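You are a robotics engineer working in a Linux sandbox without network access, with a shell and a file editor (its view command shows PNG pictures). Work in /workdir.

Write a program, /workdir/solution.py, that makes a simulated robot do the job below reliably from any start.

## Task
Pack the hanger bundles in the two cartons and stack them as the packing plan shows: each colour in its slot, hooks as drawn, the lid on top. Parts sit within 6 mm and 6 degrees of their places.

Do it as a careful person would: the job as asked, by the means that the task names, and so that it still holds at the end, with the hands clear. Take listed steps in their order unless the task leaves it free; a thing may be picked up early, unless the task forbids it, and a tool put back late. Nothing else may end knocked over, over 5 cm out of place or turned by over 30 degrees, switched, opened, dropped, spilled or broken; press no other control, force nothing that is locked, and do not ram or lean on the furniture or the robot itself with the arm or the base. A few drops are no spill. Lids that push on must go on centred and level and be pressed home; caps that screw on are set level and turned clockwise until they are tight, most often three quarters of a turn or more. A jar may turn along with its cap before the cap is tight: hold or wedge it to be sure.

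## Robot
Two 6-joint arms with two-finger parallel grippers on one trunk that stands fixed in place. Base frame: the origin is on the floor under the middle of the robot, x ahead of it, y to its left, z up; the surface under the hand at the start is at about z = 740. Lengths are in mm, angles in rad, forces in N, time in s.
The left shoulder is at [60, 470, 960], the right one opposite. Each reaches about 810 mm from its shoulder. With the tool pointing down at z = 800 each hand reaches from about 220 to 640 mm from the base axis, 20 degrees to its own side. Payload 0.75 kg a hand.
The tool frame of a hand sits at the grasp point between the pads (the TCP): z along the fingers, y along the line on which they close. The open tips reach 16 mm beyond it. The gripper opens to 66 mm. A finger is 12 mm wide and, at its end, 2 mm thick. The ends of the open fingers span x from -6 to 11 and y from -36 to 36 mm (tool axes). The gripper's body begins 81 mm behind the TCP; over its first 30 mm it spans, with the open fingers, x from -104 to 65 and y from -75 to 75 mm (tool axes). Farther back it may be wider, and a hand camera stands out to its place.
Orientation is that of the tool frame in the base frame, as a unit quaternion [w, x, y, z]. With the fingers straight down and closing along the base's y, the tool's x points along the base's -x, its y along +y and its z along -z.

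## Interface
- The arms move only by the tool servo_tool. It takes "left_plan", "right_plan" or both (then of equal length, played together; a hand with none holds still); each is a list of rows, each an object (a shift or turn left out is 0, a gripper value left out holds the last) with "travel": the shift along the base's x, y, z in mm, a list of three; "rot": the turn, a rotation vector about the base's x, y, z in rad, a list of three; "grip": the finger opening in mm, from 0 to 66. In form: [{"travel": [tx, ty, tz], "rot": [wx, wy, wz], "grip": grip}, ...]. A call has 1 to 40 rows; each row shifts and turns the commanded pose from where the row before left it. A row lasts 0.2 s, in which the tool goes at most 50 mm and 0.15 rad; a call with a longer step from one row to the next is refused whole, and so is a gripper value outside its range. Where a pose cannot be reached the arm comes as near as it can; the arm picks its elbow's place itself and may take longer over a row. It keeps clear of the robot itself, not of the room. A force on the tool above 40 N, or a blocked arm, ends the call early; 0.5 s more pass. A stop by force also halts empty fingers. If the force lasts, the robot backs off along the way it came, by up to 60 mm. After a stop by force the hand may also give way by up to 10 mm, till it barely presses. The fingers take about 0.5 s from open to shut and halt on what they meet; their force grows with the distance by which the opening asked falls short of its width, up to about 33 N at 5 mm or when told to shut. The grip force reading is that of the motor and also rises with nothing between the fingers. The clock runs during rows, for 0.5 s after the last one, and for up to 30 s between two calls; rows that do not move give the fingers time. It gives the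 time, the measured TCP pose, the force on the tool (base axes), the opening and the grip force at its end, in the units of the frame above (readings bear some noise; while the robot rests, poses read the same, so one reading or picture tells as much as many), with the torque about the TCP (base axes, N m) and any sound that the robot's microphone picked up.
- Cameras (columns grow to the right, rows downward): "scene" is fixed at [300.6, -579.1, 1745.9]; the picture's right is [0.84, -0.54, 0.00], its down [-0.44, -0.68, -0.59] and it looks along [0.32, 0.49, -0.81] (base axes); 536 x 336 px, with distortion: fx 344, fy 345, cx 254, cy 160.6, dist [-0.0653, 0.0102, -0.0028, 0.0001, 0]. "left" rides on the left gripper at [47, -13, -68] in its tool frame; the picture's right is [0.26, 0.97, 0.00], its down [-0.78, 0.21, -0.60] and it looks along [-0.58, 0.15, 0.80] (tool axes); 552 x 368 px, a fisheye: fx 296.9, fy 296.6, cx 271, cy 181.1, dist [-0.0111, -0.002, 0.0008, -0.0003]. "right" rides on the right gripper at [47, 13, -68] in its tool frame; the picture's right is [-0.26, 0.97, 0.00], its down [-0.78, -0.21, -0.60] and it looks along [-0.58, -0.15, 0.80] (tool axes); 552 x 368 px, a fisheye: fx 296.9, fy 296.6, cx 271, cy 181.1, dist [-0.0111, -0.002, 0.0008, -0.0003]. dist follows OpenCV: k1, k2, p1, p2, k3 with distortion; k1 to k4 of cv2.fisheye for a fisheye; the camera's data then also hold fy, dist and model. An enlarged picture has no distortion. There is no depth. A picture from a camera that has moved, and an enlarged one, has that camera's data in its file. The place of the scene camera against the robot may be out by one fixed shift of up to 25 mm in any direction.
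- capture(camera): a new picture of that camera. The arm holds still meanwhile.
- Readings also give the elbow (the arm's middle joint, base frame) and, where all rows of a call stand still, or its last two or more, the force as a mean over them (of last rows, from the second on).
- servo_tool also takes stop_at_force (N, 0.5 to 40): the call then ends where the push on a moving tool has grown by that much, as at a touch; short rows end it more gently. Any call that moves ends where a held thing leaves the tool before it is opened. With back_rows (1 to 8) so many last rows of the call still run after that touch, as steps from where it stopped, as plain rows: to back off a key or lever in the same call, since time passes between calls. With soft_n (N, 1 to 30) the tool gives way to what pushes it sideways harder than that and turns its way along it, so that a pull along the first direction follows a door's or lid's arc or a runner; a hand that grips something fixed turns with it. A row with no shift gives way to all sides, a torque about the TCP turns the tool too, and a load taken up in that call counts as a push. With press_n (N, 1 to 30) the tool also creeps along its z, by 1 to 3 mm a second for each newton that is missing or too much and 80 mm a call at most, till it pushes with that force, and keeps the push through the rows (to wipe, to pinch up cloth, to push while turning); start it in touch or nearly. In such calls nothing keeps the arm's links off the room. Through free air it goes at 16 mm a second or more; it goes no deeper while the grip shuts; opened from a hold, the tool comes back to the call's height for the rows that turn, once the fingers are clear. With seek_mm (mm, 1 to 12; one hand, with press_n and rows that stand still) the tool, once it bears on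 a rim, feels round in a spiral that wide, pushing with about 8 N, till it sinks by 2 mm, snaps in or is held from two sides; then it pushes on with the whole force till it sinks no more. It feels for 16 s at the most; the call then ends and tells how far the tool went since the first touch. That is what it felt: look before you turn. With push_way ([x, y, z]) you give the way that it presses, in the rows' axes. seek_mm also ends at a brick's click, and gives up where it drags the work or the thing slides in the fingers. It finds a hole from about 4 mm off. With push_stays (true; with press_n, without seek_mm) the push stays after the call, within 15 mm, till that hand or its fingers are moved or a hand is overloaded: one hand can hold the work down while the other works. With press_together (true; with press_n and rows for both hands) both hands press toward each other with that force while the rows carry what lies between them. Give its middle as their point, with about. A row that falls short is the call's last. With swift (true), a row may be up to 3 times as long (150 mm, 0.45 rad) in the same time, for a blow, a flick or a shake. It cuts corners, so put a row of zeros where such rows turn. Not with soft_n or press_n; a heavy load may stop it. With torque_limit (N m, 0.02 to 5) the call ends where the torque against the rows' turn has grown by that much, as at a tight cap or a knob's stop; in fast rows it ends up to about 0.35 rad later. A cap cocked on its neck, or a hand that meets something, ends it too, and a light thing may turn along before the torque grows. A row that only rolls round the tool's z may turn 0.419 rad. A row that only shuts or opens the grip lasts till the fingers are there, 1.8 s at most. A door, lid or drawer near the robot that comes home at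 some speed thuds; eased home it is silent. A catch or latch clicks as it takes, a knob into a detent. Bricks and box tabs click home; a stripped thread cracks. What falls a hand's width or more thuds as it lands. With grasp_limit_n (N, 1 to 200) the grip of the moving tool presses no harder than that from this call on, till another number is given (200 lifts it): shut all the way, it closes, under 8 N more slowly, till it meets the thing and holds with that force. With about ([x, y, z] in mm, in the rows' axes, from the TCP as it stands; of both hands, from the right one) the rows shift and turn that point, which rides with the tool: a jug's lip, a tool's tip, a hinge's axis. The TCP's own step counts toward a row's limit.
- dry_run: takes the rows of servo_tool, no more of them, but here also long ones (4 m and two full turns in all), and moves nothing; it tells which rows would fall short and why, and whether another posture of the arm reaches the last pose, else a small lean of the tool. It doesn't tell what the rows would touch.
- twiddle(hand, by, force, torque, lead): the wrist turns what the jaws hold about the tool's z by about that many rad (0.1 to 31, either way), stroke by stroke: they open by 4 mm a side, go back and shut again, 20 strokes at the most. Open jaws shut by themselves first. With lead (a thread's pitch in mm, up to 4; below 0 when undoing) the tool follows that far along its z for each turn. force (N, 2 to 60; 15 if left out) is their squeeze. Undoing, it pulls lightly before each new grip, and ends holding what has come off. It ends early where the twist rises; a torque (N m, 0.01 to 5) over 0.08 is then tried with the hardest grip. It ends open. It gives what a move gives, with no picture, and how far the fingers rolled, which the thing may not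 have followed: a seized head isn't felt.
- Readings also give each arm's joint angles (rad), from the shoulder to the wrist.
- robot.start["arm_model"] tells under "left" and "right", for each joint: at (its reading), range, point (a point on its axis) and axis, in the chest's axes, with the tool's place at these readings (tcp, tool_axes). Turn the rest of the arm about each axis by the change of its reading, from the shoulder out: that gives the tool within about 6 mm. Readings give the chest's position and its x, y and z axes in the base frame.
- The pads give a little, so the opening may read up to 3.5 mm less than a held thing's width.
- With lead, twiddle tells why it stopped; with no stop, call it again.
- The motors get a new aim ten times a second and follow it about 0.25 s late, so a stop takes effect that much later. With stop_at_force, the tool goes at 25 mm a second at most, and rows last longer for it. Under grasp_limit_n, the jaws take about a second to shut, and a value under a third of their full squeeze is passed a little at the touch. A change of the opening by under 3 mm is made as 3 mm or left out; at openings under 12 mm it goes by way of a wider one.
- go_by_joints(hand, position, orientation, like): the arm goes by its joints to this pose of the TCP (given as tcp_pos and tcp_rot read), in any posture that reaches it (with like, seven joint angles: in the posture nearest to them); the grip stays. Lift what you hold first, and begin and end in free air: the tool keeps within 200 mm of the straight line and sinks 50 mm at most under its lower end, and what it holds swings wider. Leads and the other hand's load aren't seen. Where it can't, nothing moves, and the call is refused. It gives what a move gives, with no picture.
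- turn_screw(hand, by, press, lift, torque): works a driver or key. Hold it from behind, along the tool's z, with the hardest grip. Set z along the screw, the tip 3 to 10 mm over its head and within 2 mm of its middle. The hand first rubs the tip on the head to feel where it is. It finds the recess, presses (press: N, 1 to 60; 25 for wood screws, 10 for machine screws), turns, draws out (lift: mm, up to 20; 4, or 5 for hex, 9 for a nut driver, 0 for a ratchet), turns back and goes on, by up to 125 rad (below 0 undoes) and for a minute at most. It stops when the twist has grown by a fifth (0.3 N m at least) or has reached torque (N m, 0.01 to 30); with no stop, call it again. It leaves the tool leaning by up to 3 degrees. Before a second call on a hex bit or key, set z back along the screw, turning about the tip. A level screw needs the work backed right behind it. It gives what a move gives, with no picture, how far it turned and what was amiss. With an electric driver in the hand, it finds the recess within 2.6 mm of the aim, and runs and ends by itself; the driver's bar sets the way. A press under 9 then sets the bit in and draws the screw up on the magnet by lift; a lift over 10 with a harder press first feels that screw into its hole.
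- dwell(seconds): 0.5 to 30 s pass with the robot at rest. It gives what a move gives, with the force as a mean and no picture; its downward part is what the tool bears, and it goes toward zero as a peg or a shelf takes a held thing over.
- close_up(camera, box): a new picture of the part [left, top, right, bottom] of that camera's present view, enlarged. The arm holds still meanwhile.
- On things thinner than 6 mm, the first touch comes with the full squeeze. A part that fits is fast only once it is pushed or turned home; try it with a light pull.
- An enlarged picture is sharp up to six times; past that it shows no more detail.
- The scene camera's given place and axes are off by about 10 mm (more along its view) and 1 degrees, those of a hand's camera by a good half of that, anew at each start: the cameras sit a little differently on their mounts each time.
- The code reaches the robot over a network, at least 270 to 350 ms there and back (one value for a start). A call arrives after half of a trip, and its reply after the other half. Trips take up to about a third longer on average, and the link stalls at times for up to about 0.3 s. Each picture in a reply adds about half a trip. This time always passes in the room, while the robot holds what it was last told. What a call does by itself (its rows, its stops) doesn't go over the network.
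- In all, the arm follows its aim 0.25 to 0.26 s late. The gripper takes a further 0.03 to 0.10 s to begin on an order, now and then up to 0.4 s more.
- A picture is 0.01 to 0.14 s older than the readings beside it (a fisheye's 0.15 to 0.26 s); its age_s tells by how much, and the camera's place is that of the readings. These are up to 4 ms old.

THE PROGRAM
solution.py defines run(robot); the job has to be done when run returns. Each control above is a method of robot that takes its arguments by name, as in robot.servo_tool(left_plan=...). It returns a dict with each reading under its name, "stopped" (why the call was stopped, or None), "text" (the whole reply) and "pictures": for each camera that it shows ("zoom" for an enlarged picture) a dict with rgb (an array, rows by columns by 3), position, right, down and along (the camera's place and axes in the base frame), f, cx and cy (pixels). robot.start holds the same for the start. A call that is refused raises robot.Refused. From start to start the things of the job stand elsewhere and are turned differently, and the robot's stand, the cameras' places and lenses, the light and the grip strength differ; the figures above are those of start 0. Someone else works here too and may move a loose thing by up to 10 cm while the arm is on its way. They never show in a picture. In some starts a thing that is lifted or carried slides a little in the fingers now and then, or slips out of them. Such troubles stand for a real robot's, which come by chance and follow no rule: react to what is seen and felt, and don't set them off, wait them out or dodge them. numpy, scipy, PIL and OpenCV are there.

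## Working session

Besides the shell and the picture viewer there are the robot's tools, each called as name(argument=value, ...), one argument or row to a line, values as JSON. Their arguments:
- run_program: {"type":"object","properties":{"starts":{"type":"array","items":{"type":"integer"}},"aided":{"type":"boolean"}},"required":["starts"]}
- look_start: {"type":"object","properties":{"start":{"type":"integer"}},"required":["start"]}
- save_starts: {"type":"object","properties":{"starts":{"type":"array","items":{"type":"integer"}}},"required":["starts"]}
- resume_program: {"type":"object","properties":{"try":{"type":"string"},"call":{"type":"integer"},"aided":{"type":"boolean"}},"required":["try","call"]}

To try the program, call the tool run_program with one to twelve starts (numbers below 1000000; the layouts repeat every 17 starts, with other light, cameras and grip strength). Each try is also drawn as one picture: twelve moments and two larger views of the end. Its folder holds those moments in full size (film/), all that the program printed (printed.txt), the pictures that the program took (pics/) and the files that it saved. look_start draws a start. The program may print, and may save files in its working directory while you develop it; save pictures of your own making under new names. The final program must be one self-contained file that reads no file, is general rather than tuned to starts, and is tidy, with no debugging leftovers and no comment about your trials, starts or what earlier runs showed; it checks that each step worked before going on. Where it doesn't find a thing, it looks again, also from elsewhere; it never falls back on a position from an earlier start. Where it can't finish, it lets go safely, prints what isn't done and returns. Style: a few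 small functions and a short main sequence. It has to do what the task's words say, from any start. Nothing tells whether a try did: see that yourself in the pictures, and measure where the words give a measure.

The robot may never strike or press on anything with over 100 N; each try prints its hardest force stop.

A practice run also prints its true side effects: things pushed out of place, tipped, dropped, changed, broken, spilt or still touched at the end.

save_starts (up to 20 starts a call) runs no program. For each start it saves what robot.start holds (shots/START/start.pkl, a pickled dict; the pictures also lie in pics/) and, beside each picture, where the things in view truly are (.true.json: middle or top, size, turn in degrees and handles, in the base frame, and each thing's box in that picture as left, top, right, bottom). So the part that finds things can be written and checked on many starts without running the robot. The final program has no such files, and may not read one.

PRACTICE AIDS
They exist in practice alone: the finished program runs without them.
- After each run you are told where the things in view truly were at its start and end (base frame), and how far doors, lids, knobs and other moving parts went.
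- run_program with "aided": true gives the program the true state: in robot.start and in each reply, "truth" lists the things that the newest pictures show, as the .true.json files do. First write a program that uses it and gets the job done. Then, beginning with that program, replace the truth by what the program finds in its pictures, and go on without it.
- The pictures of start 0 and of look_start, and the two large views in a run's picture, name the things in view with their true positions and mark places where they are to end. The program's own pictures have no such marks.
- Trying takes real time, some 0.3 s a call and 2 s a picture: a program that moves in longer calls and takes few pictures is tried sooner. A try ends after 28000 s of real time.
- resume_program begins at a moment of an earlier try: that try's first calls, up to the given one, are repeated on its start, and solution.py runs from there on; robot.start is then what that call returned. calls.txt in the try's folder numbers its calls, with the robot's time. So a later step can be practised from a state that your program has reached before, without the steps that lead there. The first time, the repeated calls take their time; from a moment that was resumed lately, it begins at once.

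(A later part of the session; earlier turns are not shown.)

```bash
cd /workdir; cat src/60_planning.py src/80_job.py
```

```text
# ------------------------------------------------------------------ planning

FIXED = [box((-400, 1300), (-1200, 1200), (0, TABLE)), box((-400, 185), (-650, 650), (0, 835)),
         box((-400, -40), (-150, 150), (0, 1600)), box((-40, 135), (400, 540), (0, 1010)),
         box((-40, 135), (-540, -400), (0, 1010))]
BODY_POINTS = surface(FOREARM, 45), surface(HAND, 28), surface(FINGERS, 28)
JOINT_MM = np.array([450, 450, 350, 130, 190, 110])
MARGIN, STEP_COST = 15, 3
SET_DOWN = spread(3, 3, .6, .15, .15, 1.5)


class Thing:
    """Something that rides on a base: a place of its own, an arm or another thing."""

    def __init__(self, name, shape, base, offset=np.eye(4)):
        self.name, self.shape, self.base, self.offset = name, shape, base, offset

    def pose(self):
        return self.base.pose() @ self.offset

    def rest_on(self, base, T):
        self.base, self.offset = base, inv(base.pose()) @ T


class Station:
    """Where a thing rests on a base, how far above that it is let go and is just clear, and where it comes in."""

    def __init__(self, base, rest=np.eye(4), drop=0, hover=12, aside=0):
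        self.base, self.rest, self.aside = base, rest, aside
        self.ways = raised(rest, [drop, hover, hover]) @ move(Y, [0, 0, aside])

    def poses(self):
        return self.base.pose() @ self.ways


def on_table(x, y, yaw):
    return Station(Place(pose(x, y, TABLE, yaw), SET_DOWN))


def on_carton(carton, height, yaw=0):
    return Station(carton, pose(z=height, yaw=yaw), 0, CARTON_HIGH - height + 8)


def in_carton(carton, slot, entry):
    rest = pose(0, (3 - slot) * SLOT_PITCH, FLOOR)
    return Station(carton, rest, 26, TOOTH_TIPS - FLOOR + 7, (slot - entry) * SLOT_PITCH)


def in_rack(rack, slot, turned):
    return Station(rack, pose(0, (slot - 3) * RACK_PITCH, RACK_FLOOR, turned * np.pi), 10, RACK_TIPS - RACK_FLOOR + 8)


def body_points(arm, q):
    """Points on the forearm, the hand and the fingers."""
    frames = arm.frames(q)
    return [apply(frames[..., link, :, :], points) for link, points in zip((9, 14, 14), BODY_POINTS)]


def reach_costs(arms, shape, ways, grasps):
    """Strain of each arm and grasp over the poses of stations."""
    tools = ways[..., None, :, :] @ grasps
    tools = np.concatenate([tools, tools[..., :1, :, :, :] @ shape.back], -4)
    return np.concatenate([strain(arm.solve(tools)).max(-2) for arm in arms], -1)


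def route(arm, start, goal, obstacles, load=None, hold=np.eye(4)):
    """Joint waypoints around the obstacles that keep a load upright, or None."""
    def clearance(q):
        points = body_points(arm, q) + ([apply(arm.tool(q) @ hold, load.points)] if load else [])
        return gaps(np.concatenate(points, -2), obstacles).min(-1)

    def allowed(q):
        near_ends = norm((q[:, None] - ends) * JOINT_MM) / 5 + end_gaps - 3
        level = (arm.tool(q) @ hold)[:, 2, 2] > (least_level if load else -2)
        return level & (clearance(q) > np.minimum(near_ends.min(1), MARGIN))

    ends = np.array([start, goal])
    end_gaps, least_level = clearance(ends), min(.92, (arm.tool(start) @ hold)[2, 2] - .02)
    for width in (0, 50, 90, 140):
        count = 3 * width
        T = arm.tool(start + np.clip(RANDOM.uniform(-.2, 1.2, (count, 1)), 0, 1) * (goal - start)) @ hold
        shift = RANDOM.normal([0, 0, width], width, (count, 3))
        T[:, :3, :3] = pose(yaw=RANDOM.normal(0, width / 150, count) + (yaw_of(T) if load else 0))[:, :3, :3] @ (
            np.eye(3) if load else T[:, :3, :3])
        T[:, :3, 3] += shift
        nodes = arm.solve(T @ inv(hold))
        nodes = nodes[within_reach(nodes)]
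        path = shortest_way(np.vstack([ends, nodes[allowed(nodes)]]), allowed)
        if path is not None:
            return path


def shortest_way(nodes, allowed):
    """From node 0 to node 1 by straight joint moves, each checked only when it is wanted."""
    lengths, checked = norm((nodes[:, None] - nodes) * JOINT_MM) + 40, set()
    for _ in range(150):
        after = dijkstra(lengths, indices=1, return_predecessors=True)[1]
        if after[0] < 0:
            return None
        way = [0]
        while way[-1] != 1:
            i, j = way[-1], after[way[-1]]
            if (i, j) not in checked and not allowed(np.linspace(nodes[i], nodes[j], int(lengths[i, j] / 16))).all():
                lengths[i, j] = lengths[j, i] = np.inf
                break
            checked.add((i, j))
            way.append(j)
        else:
            return nodes[way[1:]]


class Planner:
    """Chooses grasps, ways and places for the arms among the things."""

    def __init__(self, arms):
        self.arms, self.things, self.table = arms, [], None

    def hulls(self, *without):
        return np.vstack([FIXED] + [thing.pose() @ thing.shape.hull for thing in self.things
                                    if thing not in without and thing.base not in without])

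    def obstacles(self, arm, *without):
        other = self.arms[arm is self.arms[0]]
        frames = other.frames(other.q)
        return np.vstack([self.hulls(*without), frames[9] @ FOREARM, frames[14] @ (HAND + FINGERS)])

    def room(self, thing, spots):
        """How clear of the others and how far inside the known table a thing would stand at (x, y, yaw)."""
        foot = surface(thing.shape.hull[:1] @ np.diag([1, 1, 1e-3, 1]), 48)
        foot = np.unique(foot[abs(apply(inv(thing.shape.hull[0]), foot)).max(1) > .99] * [1, 1, 0], axis=0)
        points = apply(pose(spots[:, 0], spots[:, 1], TABLE + 25, spots[:, 2]), foot)
        inside = np.minimum(points[..., :2] - self.table[0], self.table[1] - points[..., :2]).min((1, 2))
        return gaps(points, self.hulls(thing)).min(1), inside

    def table_stops(self, thing):
        """Free places on the table at which a thing can be taken anew."""
        spots = RANDOM.uniform([*self.table[0], -np.pi], [*self.table[1], np.pi], (3000, 3))
        spots = np.vstack([spots, [*thing.pose()[:2, 3], yaw_of(thing.pose())] + RANDOM.normal(0, [50, 50, .7], (300, 3))])
        clear, inside = self.room(thing, spots)
        return [on_table(*spot) for spot in RANDOM.permutation(spots[(clear > MARGIN + 3) & (inside > -10)])[:160]]

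    def stack_spot(self, carton, tiers):
        """The (x, y, yaw) from which the slots of both tiers are easiest to fill with their bundles."""
        spots = np.mgrid[self.table[0, 0] + 60:740:22, -450:450:15, -np.pi:np.pi:np.pi / 12].reshape(3, -1).T
        for step in (1, .4, .15):
            clear, inside = self.room(carton, spots)
            usable = (clear > 7) & (inside > -40)
            spots, costs = spots[usable], ((25 - clear) / 14) ** 2 + (np.minimum(inside, 0) / 22) ** 2
            costs = costs[usable] + sum(self.tier_costs(spots, NESTED * i, bundles) for i, bundles in enumerate(tiers))
            if not np.isfinite(costs).any():
                raise Trouble('no place for the stack')
            best = spots[np.argsort(costs)[:10]]
            spots = np.vstack([best, best.repeat(40, 0) + RANDOM.normal(0, step * np.array([12, 10, .1]), (400, 3))])
        return best[0]

    def tier_costs(self, spots, height, bundles):
        ways = pose(0, [[-3 * SLOT_PITCH], [3 * SLOT_PITCH]], [TOOTH_TIPS + 8, CARTON_HIGH + MARGIN + 3])
        tools = pose(spots[:, 0], spots[:, 1], TABLE + height, spots[:, 2])[:, None, None] @ ways
        costs = np.concatenate([strain(arm.solve(tools[..., None, :, :] @ BUNDLE.grasps)) for arm in self.arms], -1)
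        put = np.maximum(costs[:, :, 0].max(1), costs[:, :, 1].min(1)) + np.tile(BUNDLE.effort, 2)
        ways = np.array([self.open_way(bundle, Station(bundle)).poses() for bundle in bundles])
        take, turned = (reach_costs(self.arms, BUNDLE, ways @ move(RZ, turn), BUNDLE.grasps) for turn in (0, np.pi))
        by_a_stop = STEP_COST + (put + np.minimum(take, turned).min(0)).min(1)
        return np.minimum((put + take[:, None]).min(2), by_a_stop).mean(0)

    def open_way(self, thing, station):
        """Raise a station's last pose until the thing is above all low things near it."""
        others = self.hulls(thing)
        others = others[others[:, 2, 3] + abs(others[:, 2, :3]).sum(1) < (station.base.pose() @ station.rest)[2, 3] + 145]
        for _ in range(40):
            if gaps(apply(station.poses()[2], thing.shape.points), others).min() > MARGIN + 1:
                break
            station.ways[2] = raised(station.ways[2], 4)
        return station

    def fits(self, arm, thing, grasp, station):
        """Whether the arm has room to hold a thing at a station and to come and go."""
        ways = station.poses()
        q = arm.solve(np.vstack([ways @ grasp, [ways[0] @ grasp @ thing.shape.back]]))
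        forearm, hand, fingers = body_points(arm, q)
        others = self.hulls(thing)
        return (abs(np.diff(q[[3, 0, 1, 2]], axis=0)).max() < 1.2
                and gaps(np.hstack([forearm, hand]), others).min() > 2
                and gaps(hand[0], ways[0] @ thing.shape.hull).min() > 2
                and (thing.shape is BUNDLE or gaps(fingers, others).min() > 2))

    def first_move(self, thing, goals, stops):
        """The first arm and grasp, and all stations, of the moves that bring a thing to one of the goals."""
        shape, stations = thing.shape, [self.open_way(thing, s) for s in (Station(thing), *goals, *stops)]
        holds = [(arm, grasp) for arm in self.arms for grasp in shape.grasps]
        ways = np.array([station.poses() for station in stations])
        costs = reach_costs(self.arms, shape, ways, shape.grasps)
        costs[1:] = np.maximum(costs[1:], reach_costs(self.arms, shape, ways[1:], shape.squared))
        costs, checked = costs + [[abs(station.aside) / 80] for station in stations], set()
        while chain := cheapest_chain(costs, np.tile(shape.effort, 2) + STEP_COST, len(goals)):
            for s, g in chain:
                if (s, g) not in checked and not self.fits(holds[g][0], thing, holds[g][1], stations[s]):
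                    costs[s, g] = np.inf
                    break
                checked.add((s, g))
            else:
                s, g = chain[1]
                arm, grasp = holds[g]
                if route(arm, *arm.solve(ways[[0, s], 2] @ grasp), self.hulls(thing), shape, inv(grasp)) is not None:
                    return arm, grasp, [stations[0]] + [stations[s] for s, g in chain[1::2]]
                costs[0, g] = np.inf
        raise Trouble(f'no way to move the {thing.name}')


def cheapest_chain(costs, effort, goals):
    """(station, grasp) at both ends of each move from station 0 to one of the goals that follow it."""
    to_go = np.full(len(costs), np.inf)
    to_go[1:goals + 1] = 0
    for _ in range(4):
        holding = (costs + to_go[:, None]).min(0) + effort
        to_go = np.minimum(to_go, (costs + holding).min(1))
    chain, s = [], 0
    while 0 < to_go[s] < np.inf:
        g = np.argmin(costs[s] + holding)
        chain.append((s, g))
        s = np.argmin(costs[:, g] + to_go)
        chain.append((s, g))
    return chain


# ------------------------------------------------------------------- the job

PLAN = {'yellow': ('blue', 'blue', 'pink', 'white', 'white', 'gold', 'gold'),  # from the back to the band
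        'green': ('white', 'blue', 'gold', 'gold', 'pink', 'pink', 'white')}


class Packer:
    """Moves things from station to station."""

    def __init__(self, scene):
        self.scene = scene

    def take(self, arm, thing, grasp, station):
        scene, shape = self.scene, thing.shape
        scene.park(scene.other(arm))
        planned = thing.pose()
        scene.travel(arm, planned @ grasp @ shape.back, grip=shape.opening)
        scene.check(arm, thing)
        if norm((thing.pose() - planned)[:3, 3]) > 15:
            raise Trouble(f'the {thing.name} has moved')
        arm.settle(thing.pose() @ grasp @ shape.back, (2.5, 2, 4))
        arm.go(thing.pose() @ grasp, speed=16)
        arm.settle(thing.pose() @ grasp, (2, 1, 1.5))
        start, tools = thing.pose(), station.poses() @ grasp
        arm.grip(0)
        if abs(arm.width - shape.thick) > shape.thick / 5 + 1:
            raise Trouble(f'the {thing.name} was missed')
        off = log(inv(arm.tool()) @ start @ grasp) * [1, 0, 1, 0, 1, 0]
        thing.base, thing.offset = arm, exp(off) @ inv(grasp)
        scene.grasped(arm, thing, grasp)
        arm.go(tools[1], raised(tools[2], 130 * abs(grasp[2, 1])))
        scene.check_held(arm, thing)

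    def put(self, arm, thing, station):
        scene = self.scene

        def tool(way, aside=0):
            return station.poses()[way] @ move(Y, aside) @ inv(thing.offset)

        scene.travel(arm, tool(2), thing)
        scene.check_held(arm, thing, station.base)
        arm.settle(tool(2), (2, 3, 5), thing.offset)
        for aside in (0, 0, 2.2, -2.2):
            arm.go(tool(1, aside), speed=20)
            scene.check_held(arm, thing, station.base)
            arm.settle(tool(1, aside), (1.5, .8, 2.5), thing.offset)
            if self.lower(arm, thing, tool(1, aside), tool(0, aside)):
                break
        else:
            raise Trouble(f'the {thing.name} does not go in')
        arm.grip(thing.shape.thick + (7 if thing.shape is BUNDLE else 20))
        scene.released(thing, station)
        arm.go(arm.tool() @ thing.shape.back)
        scene.check_put(arm, thing, station)

    def lower(self, arm, thing, hover, rest):
        """Go down in stages; False where the thing stands on something."""
        depth = (hover - rest)[2, 3]
        for down in (19, depth) if depth > 24 else (depth,):
            target = raised(hover, -down)
            arm.go(target, speed=10)
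            self.scene.entered(arm, thing, target)
            if ((arm.tool() - target) @ thing.offset)[2, 3] > 5.5:
                return False
        return True

    def bring(self, thing, goals):
        later = []
        for _ in range(8):
            arm, grasp, (start, station, *later) = self.scene.first_move(thing, goals, later[:-1] + self.scene.stops(thing))
            try:
                self.take(arm, thing, grasp, start)
                self.put(arm, thing, station)
            except Trouble as trouble:
                self.scene.recover(arm, thing, trouble)
                continue
            if station in goals:
                return
        raise Trouble(f'the {thing.name} is not in its place')

    def pack(self, carton, bundles):
        shoulder = self.scene.arms[int(bundles[0].pose()[1, 3] < 0)].links[:3]
        slots = list(range(7))[::1 if apply(inv(carton.pose()), [shoulder])[0, 1] < 0 else -1]
        for i, slot in enumerate(slots):
            self.bring(bundles[slot], [in_carton(carton, slot, entry) for entry in slots[i:]])


def share_out(racks, bundles):
    """The bundles for the slots of each carton, from the rack that suits it best."""
    tiers, left = [], list(bundles)
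    for colours in PLAN.values():
        rack = max(racks, key=lambda r: sum(min(colours.count(c), sum(b.base is r and b.name.startswith(c) for b in left))
                                            for c in set(colours)))
        tiers.append([])
        for colour in colours:
            tiers[-1].append(max((b for b in left if b.name.startswith(colour)), key=lambda b: b.base is rack))
            left.remove(tiers[-1][-1])
    return tiers


def do_job(scene):
    packer, (yellow, green, lid) = Packer(scene), (scene.yellow, scene.green, scene.lid)
    lower, upper = share_out(scene.racks, scene.bundles)
    packer.bring(yellow, [on_table(*scene.stack_spot(yellow, (lower, upper)))])
    packer.pack(yellow, lower)
    packer.bring(green, [on_carton(yellow, NESTED)])
    packer.pack(green, upper)
    packer.bring(lid, [on_carton(green, LID_SEAT, yaw) for yaw in (0, np.pi)])
    for arm in scene.arms:
        scene.park(arm)
```

```bash
cd /workdir; cat base_dev.py e2.py e3.py ds.py t17.py build.py
```

```text
import sys; sys.path.insert(0,'/workdir')
import time
def tpose(t): return pose(t['centre'][0],t['centre'][1],t['centre'][2]-t['size'][2]/2,t['yaw']*DEG)
def xyz(T): return np.r_[T[:3,3],Rotation.from_matrix(T[:3,:3]).as_euler('ZYX',degrees=True)]
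np.set_printoptions(precision=1,suppress=True,linewidth=190)
class DevScene(Planner):
    def other(s,arm): return s.arms[arm is s.arms[0]]
    def build(s,L):
        g=lambda n:tpose([t for t in L if n in t['name']][0]); pin=spread(.7,.7,.4,.05,.05,.4)
        s.yellow,s.green,s.lid=[Thing(n,sh,Place(g(n),pin)) for n,sh in(('yellow',CARTON),('green',CARTON),('lid',LID))]
        s.card=Thing('card',CARD,Place(pose(*g('lid')[:3,3])@pose(140,20,0,-np.pi/2),pin)); s.racks=[]; s.bundles=[]
        for sg in(1,-1):
            b=sorted([t for t in L if 'bundle' in t['name'] and t['centre'][1]*sg>0],key=lambda t:t['centre'][0])
            c=np.array([t['centre'] for t in b]); idx=[0,1,2,3,4,5,6] if len(b)==7 else [0,2,3,4,5,6] if norm(c[1]-c[0])>40 else [0,1,2,3,4,6]
            k=np.polyfit(np.array(idx)-3,c[:,:2],1); R=pose(*k[1],740,np.arctan2(k[0,1],k[0,0])-np.pi/2)
            rack=Thing('rack',RACK,Place(R,pin)); s.racks.append(rack)
            for i in range(7):
                t=b[idx.index(i)] if i in idx else dict(name='white hanger bundle',yaw=-90)
                st=in_rack(rack,i,t['yaw']>0); s.bundles.append(Thing(t['name'].split()[0]+f" {'LR'[sg<0]}{i}",BUNDLE,rack,st.rest))
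        s.things=[s.yellow,s.green,s.lid,s.card]+s.racks+s.bundles
        P=np.vstack([surface(t.pose()@t.shape.hull,300) for t in s.things])[:,:2]; s.table=np.array([P.min(0),P.max(0)])
    def travel(s,arm,T,load=None,**k):
        q=arm.solve(T)
        if not within_reach(q,2*DEG): raise Trouble('cannot reach')
        path=route(arm,arm.q,q,s.obstacles(arm,load),load and load.shape,load.offset if load else np.eye(4))
        if path is None: raise Trouble('no way')
        arm.follow(path,**k)
    def park(s,arm):
        T=pointing(270,540*arm.side,1100,0)
        if norm((arm.tool()-T)[:3,3])>20: s.travel(arm,T)
    def stops(s,thing):
        if thing.shape is not BUNDLE: return s.table_stops(thing)
        return [in_rack(r,i,t) for r in s.racks for i in range(7) for t in(0,1) if all(b is thing or b.base is not r or abs(b.offset[1,3]-(i-3)*RACK_PITCH)>10 for b in s.bundles)]
    def released(s,thing,st):
        if thing.shape is BUNDLE: thing.base,thing.offset=st.base,st.rest
        else: thing.base,thing.offset=Place(st.poses()[0],SET_DOWN),np.eye(4)
    def first_move(s,thing,goals,stops):
        t=time.time(); arm,g,sts=Planner.first_move(s,thing,goals,stops); st=sts[1]; w=st.poses()
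        s.say(f"{thing.name}: {arm.name} tilt {np.degrees(np.arccos(-g[2,2])):.0f} roll {np.arcsin(g[2,1])/DEG:.0f} at {g[:2,3].round()} -> {'GOAL' if st in goals else 'stop'} {xyz(w[0])[:4].round()} aside {st.aside:.0f} up {sts[0].ways[2][2,3]:.0f},{w[2][2,3]-w[0][2,3]:.0f} ({time.time()-t:.1f}s)",st in goals and thing.shape is BUNDLE)
        return arm,g,sts
exec(open('/workdir/base_dev.py').read())
from rec import Recorder
import traceback
class Aided(DevScene):
    def __init__(s,robot):
        s.r=Recorder(robot); Planner.__init__(s,[Arm(s.r,h) for h in ('left','right')]); s.cam=SceneCamera(robot.start['pictures']['scene']); s.S=Survey(s.arms+[s.cam]); s.f=open('log.txt','w')
        s.build(s.r.capture(camera='scene')['truth']); s.marks=[s.yellow,s.green,s.lid]; s.clock=0
        for a in s.arms: s.park(a)
        s.r.capture(camera='scene')
        for a in s.arms:
            for r,ang,z,head,tilt,roll in ((300,0,1080,0,0,0),(330,30,1050,50,10,15),(380,50,1040,-10,-10,-10),(380,10,1050,70,0,-20),(420,40,1030,40,20,0),(330,20,1060,-40,-5,10)):
                g=-a.side; s.travel(a,pointing(60+r*np.cos(ang*DEG),g*(-470+r*np.sin(ang*DEG)),z,g*head,tilt,g*roll),rest=1); s.look(a,'survey')
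            s.park(a)
    def say(s,t,minor=0): print(f"{s.r.n:3d} {s.r.last.get('clock',0):4.0f}",t,file=s.f,flush=True)
    def true(s,thing):
        c=apply(thing.pose(),[(0,0,{BUNDLE:63.5,CARTON:76,LID:25}[thing.shape])])[0]
        L=[t for t in s.r.last['truth'] if thing.name.split()[0] in t['name']]
        if not L: return None,'unlisted'
        t=min(L,key=lambda t:norm(np.array(t['centre'])-c)); e=thing.pose()[:3,:3].T@(np.array(t['centre'])-c)
        return t,f"true-believed {e} yaw {wrap(t['yaw']*DEG-yaw_of(thing.pose()))/DEG:.1f} tilt {t['tilt']} (bel {np.degrees(np.arccos(min(1,thing.pose()[2,2]))):.1f}) z {t['foot_top_z']}"
    def look(s,a,tag,thing=None):
        v=View(s.r.capture(camera=a.name)['pictures'][a.name],a)
        if a.width>25 and not any(t.base is a for t in s.things): sight_fingers(s.S,v); s.S.solve()
        v.cover_fingers(); o=''; s.v=v
        for m in s.marks:
            if not isinstance(m.base,Place) or 0: continue
            t,e=s.true(m)
            if t and (norm(np.array(t['centre'][:2])-m.pose()[:2,3])>4 or abs(wrap(t['yaw']*DEG-yaw_of(m.pose())))>2*DEG): s.say(f'!!! {m.name} elsewhere {e}'); s.pin(m,t)
            Z,cov=s.S.expect(v,m.base); f=Fit(v,m.shape,Z,cov,np.vstack([inv(v.pose())@t.pose()@t.shape.boxes for t in s.things if t is not m and t.shape is not CARD]))
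            if f.share>.6 and f.count>50: s.S.add(f,m.base); s.S.solve()
            if f.count: o+=f' {m.name[0]}:{f.share:.2f}/{f.count}'
        s.r.note('view',tag,a.name,v.pose(),a.tool(),a.mount(),a.width,thing and thing.name,{t.name+(str(s.racks.index(t)) if t in s.racks else ''):t.pose() for t in s.things}); return o
    def pin(s,m,t): m.base,m.offset=Place(tpose(t),spread(.7,.7,.4,.05,.05,.4)),np.eye(4)
    def zoom(s,P,size):
        c=s.r.start['pictures']['scene']; v=View(c,s.cam); u=v.project(apply(inv(v.pose()),[P]))[0]; w=size*c['f']/norm(np.array(P)-c['position'])/2
        s.r.close_up(camera='scene',box=[float(x) for x in (max(0,u[0]-w),max(0,u[1]-w*.62),min(535,u[0]+w),min(335,u[1]+w*.62))])
    def check(s,a,thing):
        o=s.look(a,'before',thing); t,e=s.true(thing); s.say(f'  before {e}{o}')
        if t and thing.shape is BUNDLE and 3<norm(np.array(t['centre'][:2])-thing.pose()[:2,3])<110 and not(thing.name.startswith('white R')): s.say('!!! bundle elsewhere'); thing.rest_on(thing.base,tpose(t))
    def grasped(s,a,thing,grasp):
        e=log(grasp@thing.offset); s.say(f"  shut width {a.width} force {s.r.last[a.name+'_grasp_force']} grasp error {e[:3]} {e[3:]/DEG}")
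        s.look(a,'shut',thing)
    def check_held(s,a,thing,base=None):
        o=s.look(a,'held' if base is None else 'over',thing); t,e=s.true(thing); s.say(f"  {'held' if base is None else 'over'} w {a.width} {e}{o}")
        if a.width<thing.shape.thick-3: raise Trouble('lost')
        if thing.shape is not BUNDLE and t:
            Z=inv(a.mount())@thing.offset; A=adjoint(inv(thing.offset)); v=s.v
            f=Fit(v,thing.shape,Z,A@spread(2,1,2,5 if thing.shape is LID else 2.5,2.5,1.5)@A.T); s.say(f'    in hand {f.share:.2f}/{f.count} {log(inv(Z)@f.pose)/[1,1,1,DEG,DEG,DEG]}')
            if f.share>.6 and f.count>20: thing.offset=a.mount()@f.pose; s.say('    now '+s.true(thing)[1])
        if 0:
            T=thing.pose(); c=apply(T,[(0,0,t['size'][2]/2 if 0 else {CARTON:76,LID:25}[thing.shape])])[0]; T[:3,3]+=np.array(t['centre'])-c; thing.rest_on(a,T)
        if base is not None and thing.pose()[2,3]>base.pose()[2,3]+150 and (thing.shape is not BUNDLE or s.r.n%2): s.zoom(thing.pose()[:3,3]+[0,0,20],420); s.r.note('zoom',thing.name,thing.pose(),base.pose())
    def entered(s,a,thing,T):
        e=log(inv(T@thing.offset)@thing.pose()); s.say(f"  down {e[:3]} {e[3:]/DEG} force {s.r.last[a.name+'_force']} {s.true(thing)[1]}")
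    def check_put(s,a,thing,st):
        if thing.shape is not BUNDLE:
            t,e=s.true(thing); s.say('  put '+e)
            if t: s.pin(thing,t)
        o=s.look(a,'after',thing); s.say(f'  after {s.true(thing)[1]}{o}')
    def recover(s,a,thing,e):
        s.say(f'!!! RECOVER {e} width {a.width}')
        if thing.base is a and abs(a.width-thing.shape.thick)<2.5 and 'left the tool' not in str(e): raise e
        s.look(a,'lost',thing); a.grip(thing.shape.opening); s.r.dwell(seconds=1.5)
        t=s.true(thing)[0]; a.go(raised(a.tool(),40)); s.look(a,'lost',thing); s.r.capture(camera='scene')
        T=thing.pose(); L=[t for t in s.r.last['truth'] if thing.name.split()[0] in t['name'] and all(norm(np.array(t['centre'][:2])-o.pose()[:2,3])>8 for o in s.things if o is not thing and o.shape is thing.shape)]
        s.say(f'!!! believed {xyz(T)} lies {[(t["centre"],t["yaw"],t["tilt"],t["foot_top_z"]) for t in L]}')
        if not L: raise e
        t=L[0]; s.zoom(t['centre'],450)
        if t['tilt']>8: raise e
        if thing.shape is BUNDLE: thing.rest_on(min(s.racks,key=lambda r:norm(r.pose()[:2,3]-t['centre'][:2])),tpose(t))
        else: s.pin(thing,t)
def run(robot):
    s=Aided(robot)
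    try: do_job(s); print('done')
    except Trouble as e: s.say(f'TROUBLE {e}'); print('TROUBLE',e)
    s.r.capture(camera='scene')
exec(open('/workdir/e2.py').read().split('def run(')[0])
def viewpoint(s,arm,target,near,far,seen):
    n=3000
    polar=np.arccos(RANDOM.uniform(.45,1,n))
    cameras=(pose(*target,RANDOM.uniform(-np.pi,np.pi,n))@move(RY,polar)@move(Z,RANDOM.uniform(near,far,n))@move(RX,np.pi)@move(RZ,RANDOM.uniform(-np.pi,np.pi,n))@move(RX,-10*DEG))
    tools=cameras@inv(arm.mount()); q=arm.solve(tools)
    ways=(cameras[:,:3,3]-target)/norm(cameras[:,:3,3]-target)[:,None]
    costs=strain(q)+norm((q-arm.q)*JOINT_MM)/500+sum(1.5*np.exp(-(norm(ways-w)/.5)**2) for w in seen)
    obstacles=s.obstacles(arm)
    for i in np.argsort(costs)[:60]:
        if costs[i]<9 and gaps(np.vstack(body_points(arm,q[i])),obstacles).min()>50:
            seen.append(ways[i]); return tools[i]
class Data(Aided):
    def __init__(s,robot):
        s.r=Recorder(robot); Planner.__init__(s,[Arm(s.r,h) for h in ('left','right')]); s.cam=SceneCamera(robot.start['pictures']['scene']); s.S=Survey(s.arms+[s.cam]); s.f=open('log.txt','w')
        s.build(s.r.capture(camera='scene')['truth']); s.marks=[s.yellow,s.green,s.lid]
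        for a in s.arms: s.park(a)
        s.cam.width=0; s.cam.tool=s.cam.mount=lambda:np.eye(4)
        s.shot(surface([box((230,930),(-600,600),(740,900))],2000),'area')
        for t in s.things[:6]: s.shot(apply(t.pose(),surface(t.shape.hull,2000)*[1.1,1.1,1]+[0,0,0]) if t.shape is not RACK else apply(t.pose(),surface([box((-145,145),(-120,120),(0,130))],2000)),'zoom',t)
        seen={t:[] for t in s.things}
        for a,L in zip(s.arms,([s.yellow,s.lid,s.racks[0],s.card,s.racks[0],s.yellow,s.racks[0],s.lid],[s.yellow,s.green,s.racks[1],s.green,s.racks[1],s.yellow,s.racks[1]])):
            for t in L:
                P=apply(t.pose(),[{CARTON:(0,0,100),LID:(0,0,25),RACK:(0,0,70),CARD:(0,60,130)}[t.shape]])[0]
                T=viewpoint(s,a,P,*((230,330) if t.shape is RACK else (330,480)),seen[t])
                if T is None: s.say('no viewpoint '+t.name); continue
                try: s.travel(a,T,rest=1)
                except Trouble as e: s.say(f'{t.name} {e}'); continue
                s.say(t.name+s.look(a,'survey',t))
            s.park(a)
    def shot(s,P,tag,thing=None):
        c=s.r.start['pictures']['scene']; v=View(c,s.cam); u=v.project(apply(inv(v.pose()),P)); lo,hi=np.clip([u.min(0),u.max(0)],0,[535,335])
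        v=View(s.r.close_up(camera='scene',box=[*map(float,lo),*map(float,hi)])['pictures']['zoom'],s.cam)
        s.r.note('view',tag,'scene',stated_pose(v.picture),None,None,0,thing and thing.name,{t.name+(str(s.racks.index(t)) if t in s.racks else ''):t.pose() for t in s.things})
def run(robot): Data(robot)
"""views of an aided recording, with the believed poses at that time"""
from dbg import *
class Eye:
    def __init__(s,name,cam,tool,mount,width): s.name,s.cam,s._tool,s._mount,s.width,s.q=name,cam,tool,mount,width,np.zeros(6)
    def camera(s,q): return s.cam,None
    def mount(s): return s._mount
    def tool(s): return s._tool
def items(d):
    L=rec.load(d); out=[]; last=None
    for n,name,kw,r in L:
        if name in('capture','close_up'): last=(n,r)
        if name=='note' and kw[0]=='view':
            _,tag,arm,cam,tool,mount,width,thing,poses=kw[:9]
            out.append(dict(n=last[0],tag=tag,arm=arm,eye=Eye(arm,cam,tool,mount,width),thing=thing,poses=poses,pic=list(last[1]['pictures'].values())[0],truth=last[1].get('truth'),run=d))
    return out
def view(it):
    v=View(rec.pic(it['pic']),it['eye']); v.cover_fingers(); return v
from ds import *
CH=dict(blue=BLUE,pink=PINK,gold=GOLD,white=WHITE)
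def shp(n): return BUNDLE if n.split()[0] in CH and ' ' in n else RACK if 'rack' in n else CARTON if n in('yellow','green') else LID if n=='lid' else None
def row(it,side,known=True):
    P=it['poses']; R=P['rack%d'%(side=='R')]; parts=[RACK]; names=[]
    for n,T in P.items():
        if shp(n) is BUNDLE and abs((inv(R)@T)[0,3])<20 and abs((inv(R)@T)[2,3]-4)<3 and abs((inv(R)@T)[1,3])<100: parts.append(BUNDLE.placed(inv(R)@T,CH[n.split()[0]] if known else LIGHT)); names.append(n)
    return R,joined(parts),names
def screens(it,v,skip): return np.vstack([inv(v.pose())@T@shp(n).boxes for n,T in it['poses'].items() if shp(n) and n not in skip])
if __name__=='__main__':
  I=items('runs/012_start'+sys.argv[1]) if 0 else items('runs/012_start18'); ims=[]
  for it in I:
    if it['thing']=='rack' and it['tag']=='survey':
        v=view(it); side='LR'[it['arm']=='right']; R,S,names=row(it,side); t=time.time()
        f=Fit(v,S,inv(v.pose())@R,spread(4,4,3,1,1,1.5),screens(it,v,names+['rack%d'%(side=='R')]))
        print(len(f.edges),f'{f.share:.2f}',tw(log(inv(f.guess)@f.pose)),f'{time.time()-t:.2f}s'); ims.append(draw(v,[f],2))
  montage(ims[:4],2,'v/m.png',.85)
import sys,glob
parts=sorted(glob.glob('/workdir/src/[0-9]*.py'))
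s=''.join(open(p).read() for p in parts)
open('/workdir/core.py','w').write(s)
for t in sys.argv[1:]: s+='\n\n'+open(t).read()
open('/workdir/solution.py','w').write(s)
Table axis aligned 1300x800, front edge x=200/250/300. Card foot 420 wide (A3?), >=20 behind lid, overlaps y-range of cartons in 7/13 -> detect it as a Shape.
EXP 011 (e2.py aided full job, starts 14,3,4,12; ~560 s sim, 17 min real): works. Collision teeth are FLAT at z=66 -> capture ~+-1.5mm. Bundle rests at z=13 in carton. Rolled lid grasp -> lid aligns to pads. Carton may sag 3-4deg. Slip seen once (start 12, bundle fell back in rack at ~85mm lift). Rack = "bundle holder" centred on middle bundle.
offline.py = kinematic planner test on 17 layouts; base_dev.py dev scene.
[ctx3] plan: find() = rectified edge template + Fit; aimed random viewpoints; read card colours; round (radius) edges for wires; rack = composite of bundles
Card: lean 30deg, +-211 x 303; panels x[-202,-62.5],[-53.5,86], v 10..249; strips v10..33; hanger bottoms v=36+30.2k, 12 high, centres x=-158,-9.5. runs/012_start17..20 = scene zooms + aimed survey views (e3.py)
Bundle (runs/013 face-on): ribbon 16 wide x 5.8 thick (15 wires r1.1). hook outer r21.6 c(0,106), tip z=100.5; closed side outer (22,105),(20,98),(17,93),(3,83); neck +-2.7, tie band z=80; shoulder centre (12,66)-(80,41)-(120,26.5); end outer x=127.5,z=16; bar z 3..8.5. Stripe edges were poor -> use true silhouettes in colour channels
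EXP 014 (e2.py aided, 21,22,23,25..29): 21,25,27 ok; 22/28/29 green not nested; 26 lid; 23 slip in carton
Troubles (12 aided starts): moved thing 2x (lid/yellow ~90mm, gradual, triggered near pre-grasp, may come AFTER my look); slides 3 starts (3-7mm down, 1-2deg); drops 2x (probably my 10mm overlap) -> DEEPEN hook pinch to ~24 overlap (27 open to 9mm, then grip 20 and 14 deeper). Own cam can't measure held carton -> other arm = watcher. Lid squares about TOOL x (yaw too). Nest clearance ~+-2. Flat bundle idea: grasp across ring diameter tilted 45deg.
```

```bash
cd /workdir; cat dbg.py rec.py offline.py montage.py t18.py; ls runs; ls runs/012_start17 runs/012_start17/pics | head -60; ls shots | head -30
```

```text
from core import *
import pickle,time,os
from montage import montage
np.set_printoptions(precision=2,suppress=True,linewidth=190)
def tw(v): return np.r_[v[:3],v[3:]/DEG]
def draw(view,fits,k=1,mask=False):
    im=cv2.resize(view.picture['rgb'][...,::-1],None,fx=k,fy=k,interpolation=cv2.INTER_CUBIC)
    if mask:
        cs,_=cv2.findContours(cv2.resize(view.covered,None,fx=k,fy=k),cv2.RETR_LIST,cv2.CHAIN_APPROX_SIMPLE); cv2.drawContours(im,cs,-1,(255,0,255),1)
    for f in fits:
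        if len(f.edges)==0: continue
        u,n,_=trace(view,f.edges,f.pose); d=nearest_steps(view,f.edges,u,n,2)
        for p,e in zip(u,d): cv2.circle(im,tuple(np.round((p+.5)*k-.5).astype(int)),1,(0,255,0) if abs(e)<.9 else (0,0,255),-1)
    return im
def tpose(t): return pose(t['centre'][0],t['centre'][1],t['centre'][2]-t['size'][2]/2,t['yaw']*DEG)
def xyz(T): return np.r_[T[:3,3],Rotation.from_matrix(T[:3,:3]).as_euler('ZYX',degrees=True)]
import rec
def calibrated(d,verbose=False):
    """aided recording -> survey, list of (n, view, truth)"""
    L=rec.load(d)
    class R: start=L[0][3]
    arms={h:Arm(R,h) for h in ('left','right')}; cam=SceneCamera(R.start['pictures']['scene']); S=Survey(list(arms.values())+[cam]); last=R.start; B={}; out=[]
    for n,name,kw,r in L:
        if name=='servo_tool': last=r
        if name not in ('capture','close_up'): continue
        h=kw['camera']; a=arms.get(h,cam)
        if h in arms: a.read(last)
        v=View(rec.pic(list(r['pictures'].values())[0]),a); v.width=getattr(a,'width',0); v.n=n; v.truth=r['truth']; out.append(v)
        if h in arms:
            if a.width>40 and name=='capture': sight_fingers(S,v); S.solve()
            v.cover_fingers()
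        now=[]
        for t in r['truth']:
            if 'carton' in t['name'] and t['tilt']==0 and t['foot_top_z'][0] in (740,884,870):
                k=(t['name'],*t['centre'],t['yaw']); B.setdefault(k,(Place(tpose(t),spread(.4,.4,.2,.02,.02,.3)),LID if 'lid' in t['name'] else CARTON)); now.append(B[k])
        for pl,sh in now:
            Z,cov=S.expect(v,pl); f=Fit(v,sh,Z,cov,[(inv(v.pose())@p2.pose(),s2.boxes) for p2,s2 in now if p2 is not pl])
            if f.share>.6 and f.count>50: S.add(f,pl); S.solve()
    return S,out
def rectify(v,T,us,vs,ax=(0,2),level=0,gain=1):
    P=np.full((len(vs),len(us),3),float(level)); P[...,ax[0]]=us[None]; P[...,ax[1]]=vs[:,None]
    u=v.project(apply(inv(v.pose())@T,P)).astype(np.float32); im=cv2.remap(v.picture['rgb'][...,::-1],u,None,cv2.INTER_CUBIC); im=np.clip(im*float(gain),0,255).astype(np.uint8)
    for g in range(-200,201,20):
        for arr,vert in ((us,1),(vs,0)):
            i=int(np.argmin(abs(arr-g)))
            if abs(arr[i]-g)<.3:
                sl=(slice(None,None,3),i) if vert else (i,slice(None,None,3)); im[sl]=(0,255,0) if g else (0,0,255)
                cv2.putText(im,str(g),(i+2,10) if vert else (0,i-2),0,.4,(0,255,255))
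    return im
"""dev only: record / replay the robot"""
import pickle,copy,glob,numpy as np,cv2,time
def strip(r):
    r=dict(r); r['pictures']={k:{a:b for a,b in v.items() if a!='rgb'} for k,v in r.get('pictures',{}).items()}; r.pop('text',None); return r
class Recorder:
    def __init__(s,robot):
        s.r=robot; s.start=robot.start; s.Refused=robot.Refused; s.f=open('rec.pkl','wb'); s.n=0; s.last=robot.start; s.put('start',{},robot.start)
    def put(s,name,kw,r):
        x=strip(r)
        if r.get('stopped') or 'sound' in r.get('text','').lower() or 'heard' in r.get('text','').lower(): x['text']=r.get('text')
        pickle.dump((s.n,name,kw,x),s.f); s.f.flush()
    def note(s,*a): pickle.dump((s.n,'note',a,None),s.f); s.f.flush()
    def __getattr__(s,name):
        def call(**kw):
            s.n+=1
            r=getattr(s.r,name)(**kw); s.put(name,kw,r); s.last=r; return r
        return call
def load(d):
    f=open(d+'/rec.pkl','rb'); out=[]
    while True:
        try: out.append(pickle.load(f))
        except EOFError: return out
def fill(d,n,r):
    r=dict(r); r['pictures']={k:dict(v,rgb=cv2.imread(f'{d}/pics/{n:03d}_{k}.png')[...,::-1].copy()) for k,v in r['pictures'].items()}; return r
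def load(d,pictures=True):
    f=open(d+'/rec.pkl','rb'); out=[]
    while True:
        try: out.append(pickle.load(f))
        except Exception: break
    files=[p for p in sorted(glob.glob(d+'/pics/*.png'),key=lambda p:int(p.split('/')[-1].split('_')[0])) if '/000_' not in p]
    for n,name,kw,r in out:
        for k,v in (r or {}).get('pictures',{}).items():
            v['file']=f'{d}/pics/000_{k}.png' if name=='start' else files.pop(0)
            assert v['file'].endswith(k+'.png'),(v['file'],k)
    return out
def pic(v): return dict(v,rgb=cv2.imread(v['file'])[...,::-1].copy())
from core import *
exec(open('base_dev.py').read())
import pickle
from lay import layout
class FakeArm(Arm):
    rows=0; calls=0
    def follow(s,path,speed=42,grip=None,rest=0): FakeArm.rows+=len(s.paced(np.vstack([s.q,path]),speed)); FakeArm.calls+=1; s.q=np.array(path[-1])
    def grip(s,w): FakeArm.calls+=2; s.width=s.thick
class Off(DevScene):
    def say(s,t,minor=0):
        if not minor or V: print('   ',t)
    def check(s,a,t,*k): a.thick=t.shape.thick
    grasped=check_held=entered=check_put=check
    def recover(s,a,t,e): raise e
V='-v' in sys.argv
for k in [int(a) for a in sys.argv[1:] if a!='-v'] or range(17):
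    class R: start=pickle.load(open(f'shots/{k}/start.pkl','rb'))
    s=Off([FakeArm(R,h) for h in('left','right')]); s.build(layout(k)); t=time.time(); FakeArm.rows=FakeArm.calls=0; print(k)
    try: do_job(s); print(f'  ok {time.time()-t:.0f}s rows {FakeArm.rows} calls {FakeArm.calls}')
    except Trouble as e: print('  FAILED',e)
import sys,cv2,numpy as np
def montage(files,cols,out,scale=1.0,labels=None):
    ims=[cv2.imread(f) if isinstance(f,str) else f for f in files]
    h=max(i.shape[0] for i in ims); w=max(i.shape[1] for i in ims)
    rows=(len(ims)+cols-1)//cols
    M=np.zeros((rows*h,cols*w,3),np.uint8)
    for k,i in enumerate(ims):
        i=i.copy()
        if labels: cv2.putText(i,str(labels[k]),(3,14),cv2.FONT_HERSHEY_SIMPLEX,0.5,(0,255,0),1)
        M[k//cols*h:k//cols*h+i.shape[0],k%cols*w:k%cols*w+i.shape[1]]=i
    if scale!=1: M=cv2.resize(M,None,fx=scale,fy=scale,interpolation=cv2.INTER_CUBIC if scale>1 else cv2.INTER_AREA)
    cv2.imwrite(out,M)
if __name__=='__main__':
    montage(sys.argv[4:],int(sys.argv[2]),sys.argv[1],float(sys.argv[3]),labels=[f.split('/')[-1] for f in sys.argv[4:]])
from t17 import *
ims=[]
for d in ('14','3','4'):
  I=[it for it in items('runs/011_start'+d) if it['tag']=='held' and shp(it['thing']) is BUNDLE]
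  for it in I[::5]:
    v=view(it); n=it['thing']; S=BUNDLE.placed(np.eye(4),CH[n.split()[0]]); A=adjoint(pose(z=118))
    f=Fit(v,S,inv(v.pose())@it['poses'][n],A@spread(2,.7,2,.5,2,.5)@A.T)
    print(n,len(f.edges),f'{f.share:.2f}',tw(log(pose(z=-118)@inv(f.guess)@f.pose@pose(z=118))))
    ims.append(draw(v,[f],3)[:690,440:1060] if it['arm']=='left' else draw(v,[f],3)[:690,520:1140])
montage(ims[:6],3,'v/m.png',1)
002_start1
003_start6
004_start6
005_start6
006_start6
007_start14
007_start2
008_start14
009_start1
009_start11
009_start14
009_start2
009_start3
009_start6
010_start1
010_start14
010_start2
010_start3
011_start12
011_start14
011_start3
011_start4
012_start17
012_start18
012_start19
012_start20
013_start4
014_start21
014_start22
014_start23
014_start25
014_start26
014_start27
014_start28
014_start29
runs/012_start17:
calls.txt
film
film.png
log.txt
pics
printed.txt
rec.pkl
solution.py

runs/012_start17/pics:
000_left.json
000_left.png
000_right.json
000_right.png
000_scene.json
000_scene.png
001_scene.json
001_scene.png
005_zoom.json
005_zoom.png
006_zoom.json
006_zoom.png
007_zoom.json
007_zoom.png
008_zoom.json
008_zoom.png
009_zoom.json
009_zoom.png
010_zoom.json
010_zoom.png
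011_zoom.json
011_zoom.png
014_left.json
014_left.png
016_left.json
016_left.png
019_left.json
019_left.png
021_left.json
021_left.png
024_left.json
024_left.png
026_left.json
026_left.png
029_left.json
029_left.png
031_left.json
031_left.png
035_right.json
035_right.png
038_right.json
038_right.png
040_right.json
040_right.png
043_right.json
043_right.png
045_right.json
045_right.png
048_right.json
0
1
10
11
12
13
14
15
16
2
3
4
5
6
7
8
9
```

View /workdir/start0/pics/000_scene.png

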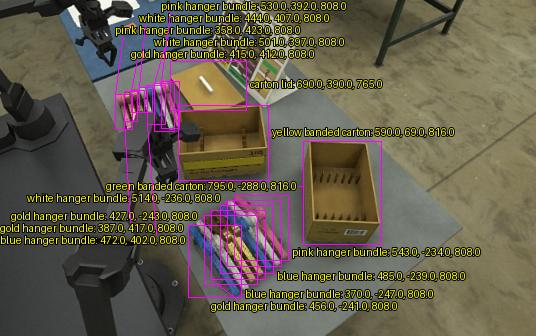

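```bash
cd /workdir; export OMP_NUM_THREADS=1; python3 montage.py v/m.png 3 1 runs/012_start17/pics/005_zoom.png runs/012_start18/pics/005_zoom.png runs/012_start19/pics/005_zoom.png runs/012_start20/pics/005_zoom.png runs/012_start17/pics/010_zoom.png runs/012_start18/pics/010_zoom.png runs/012_start19/pics/011_zoom.png runs/012_start20/pics/011_zoom.png runs/012_start18/pics/009_zoom.png
```

```text
(no output)
```

View /workdir/v/m.png

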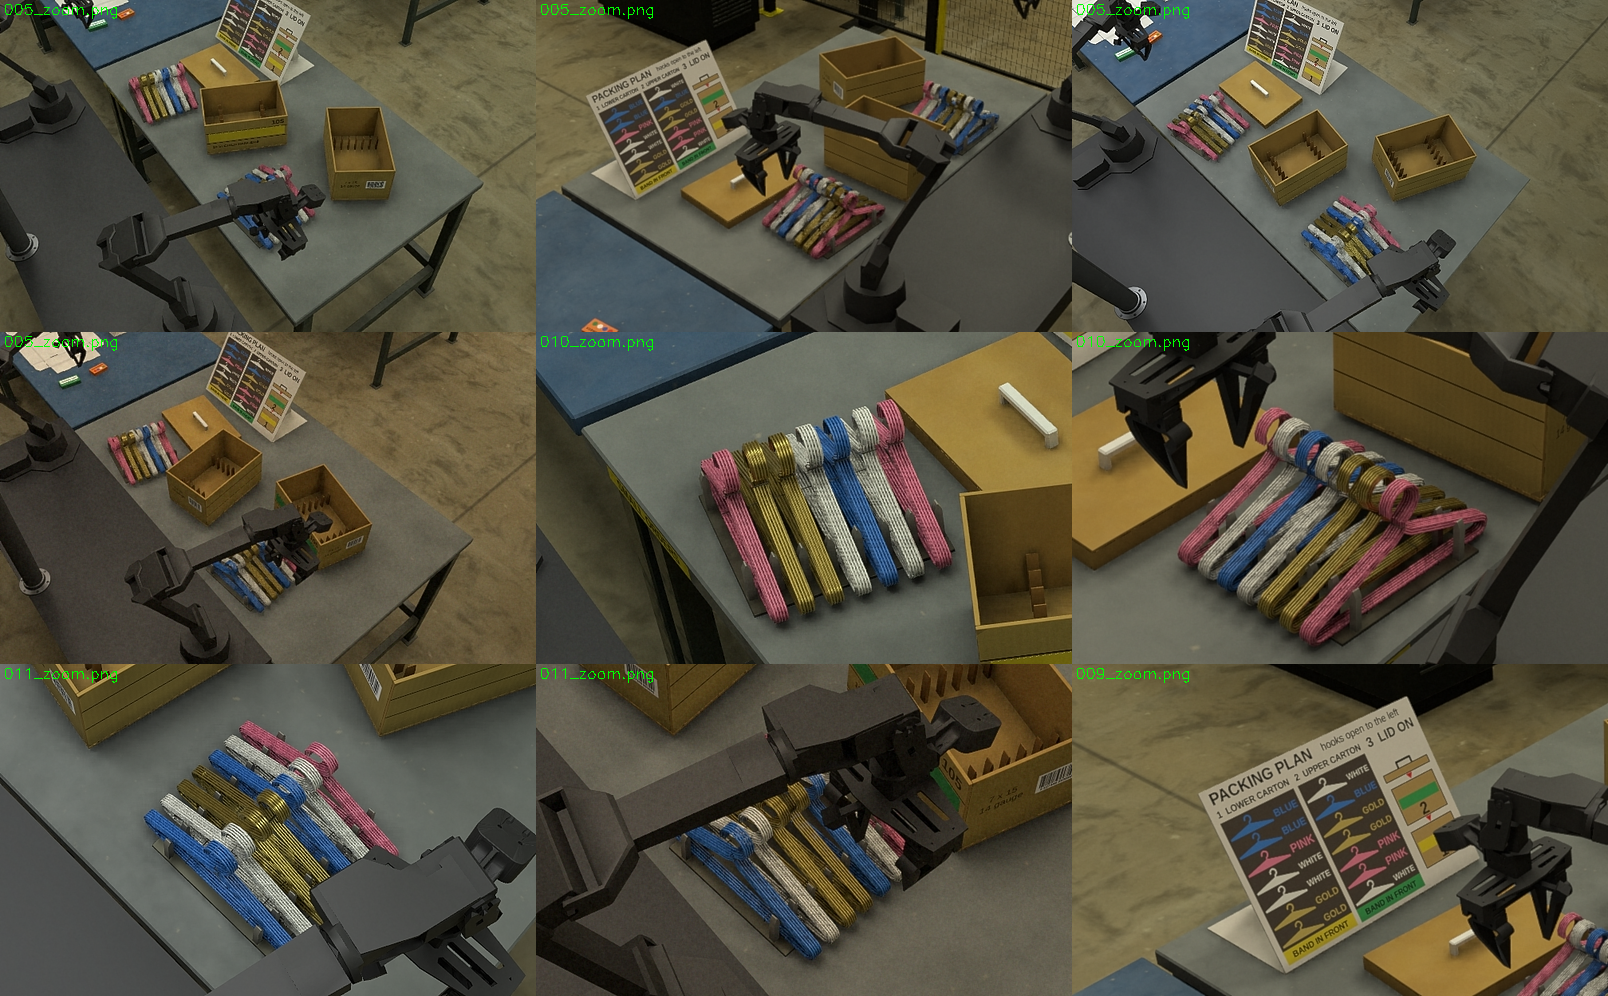

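```bash
cd /workdir; export OMP_NUM_THREADS=1; python3 montage.py v/m.png 4 .75 $(ls runs/012_start18/pics/0[1-9]*_{left,right}.png | head -16)
```

```text
(no output)
```

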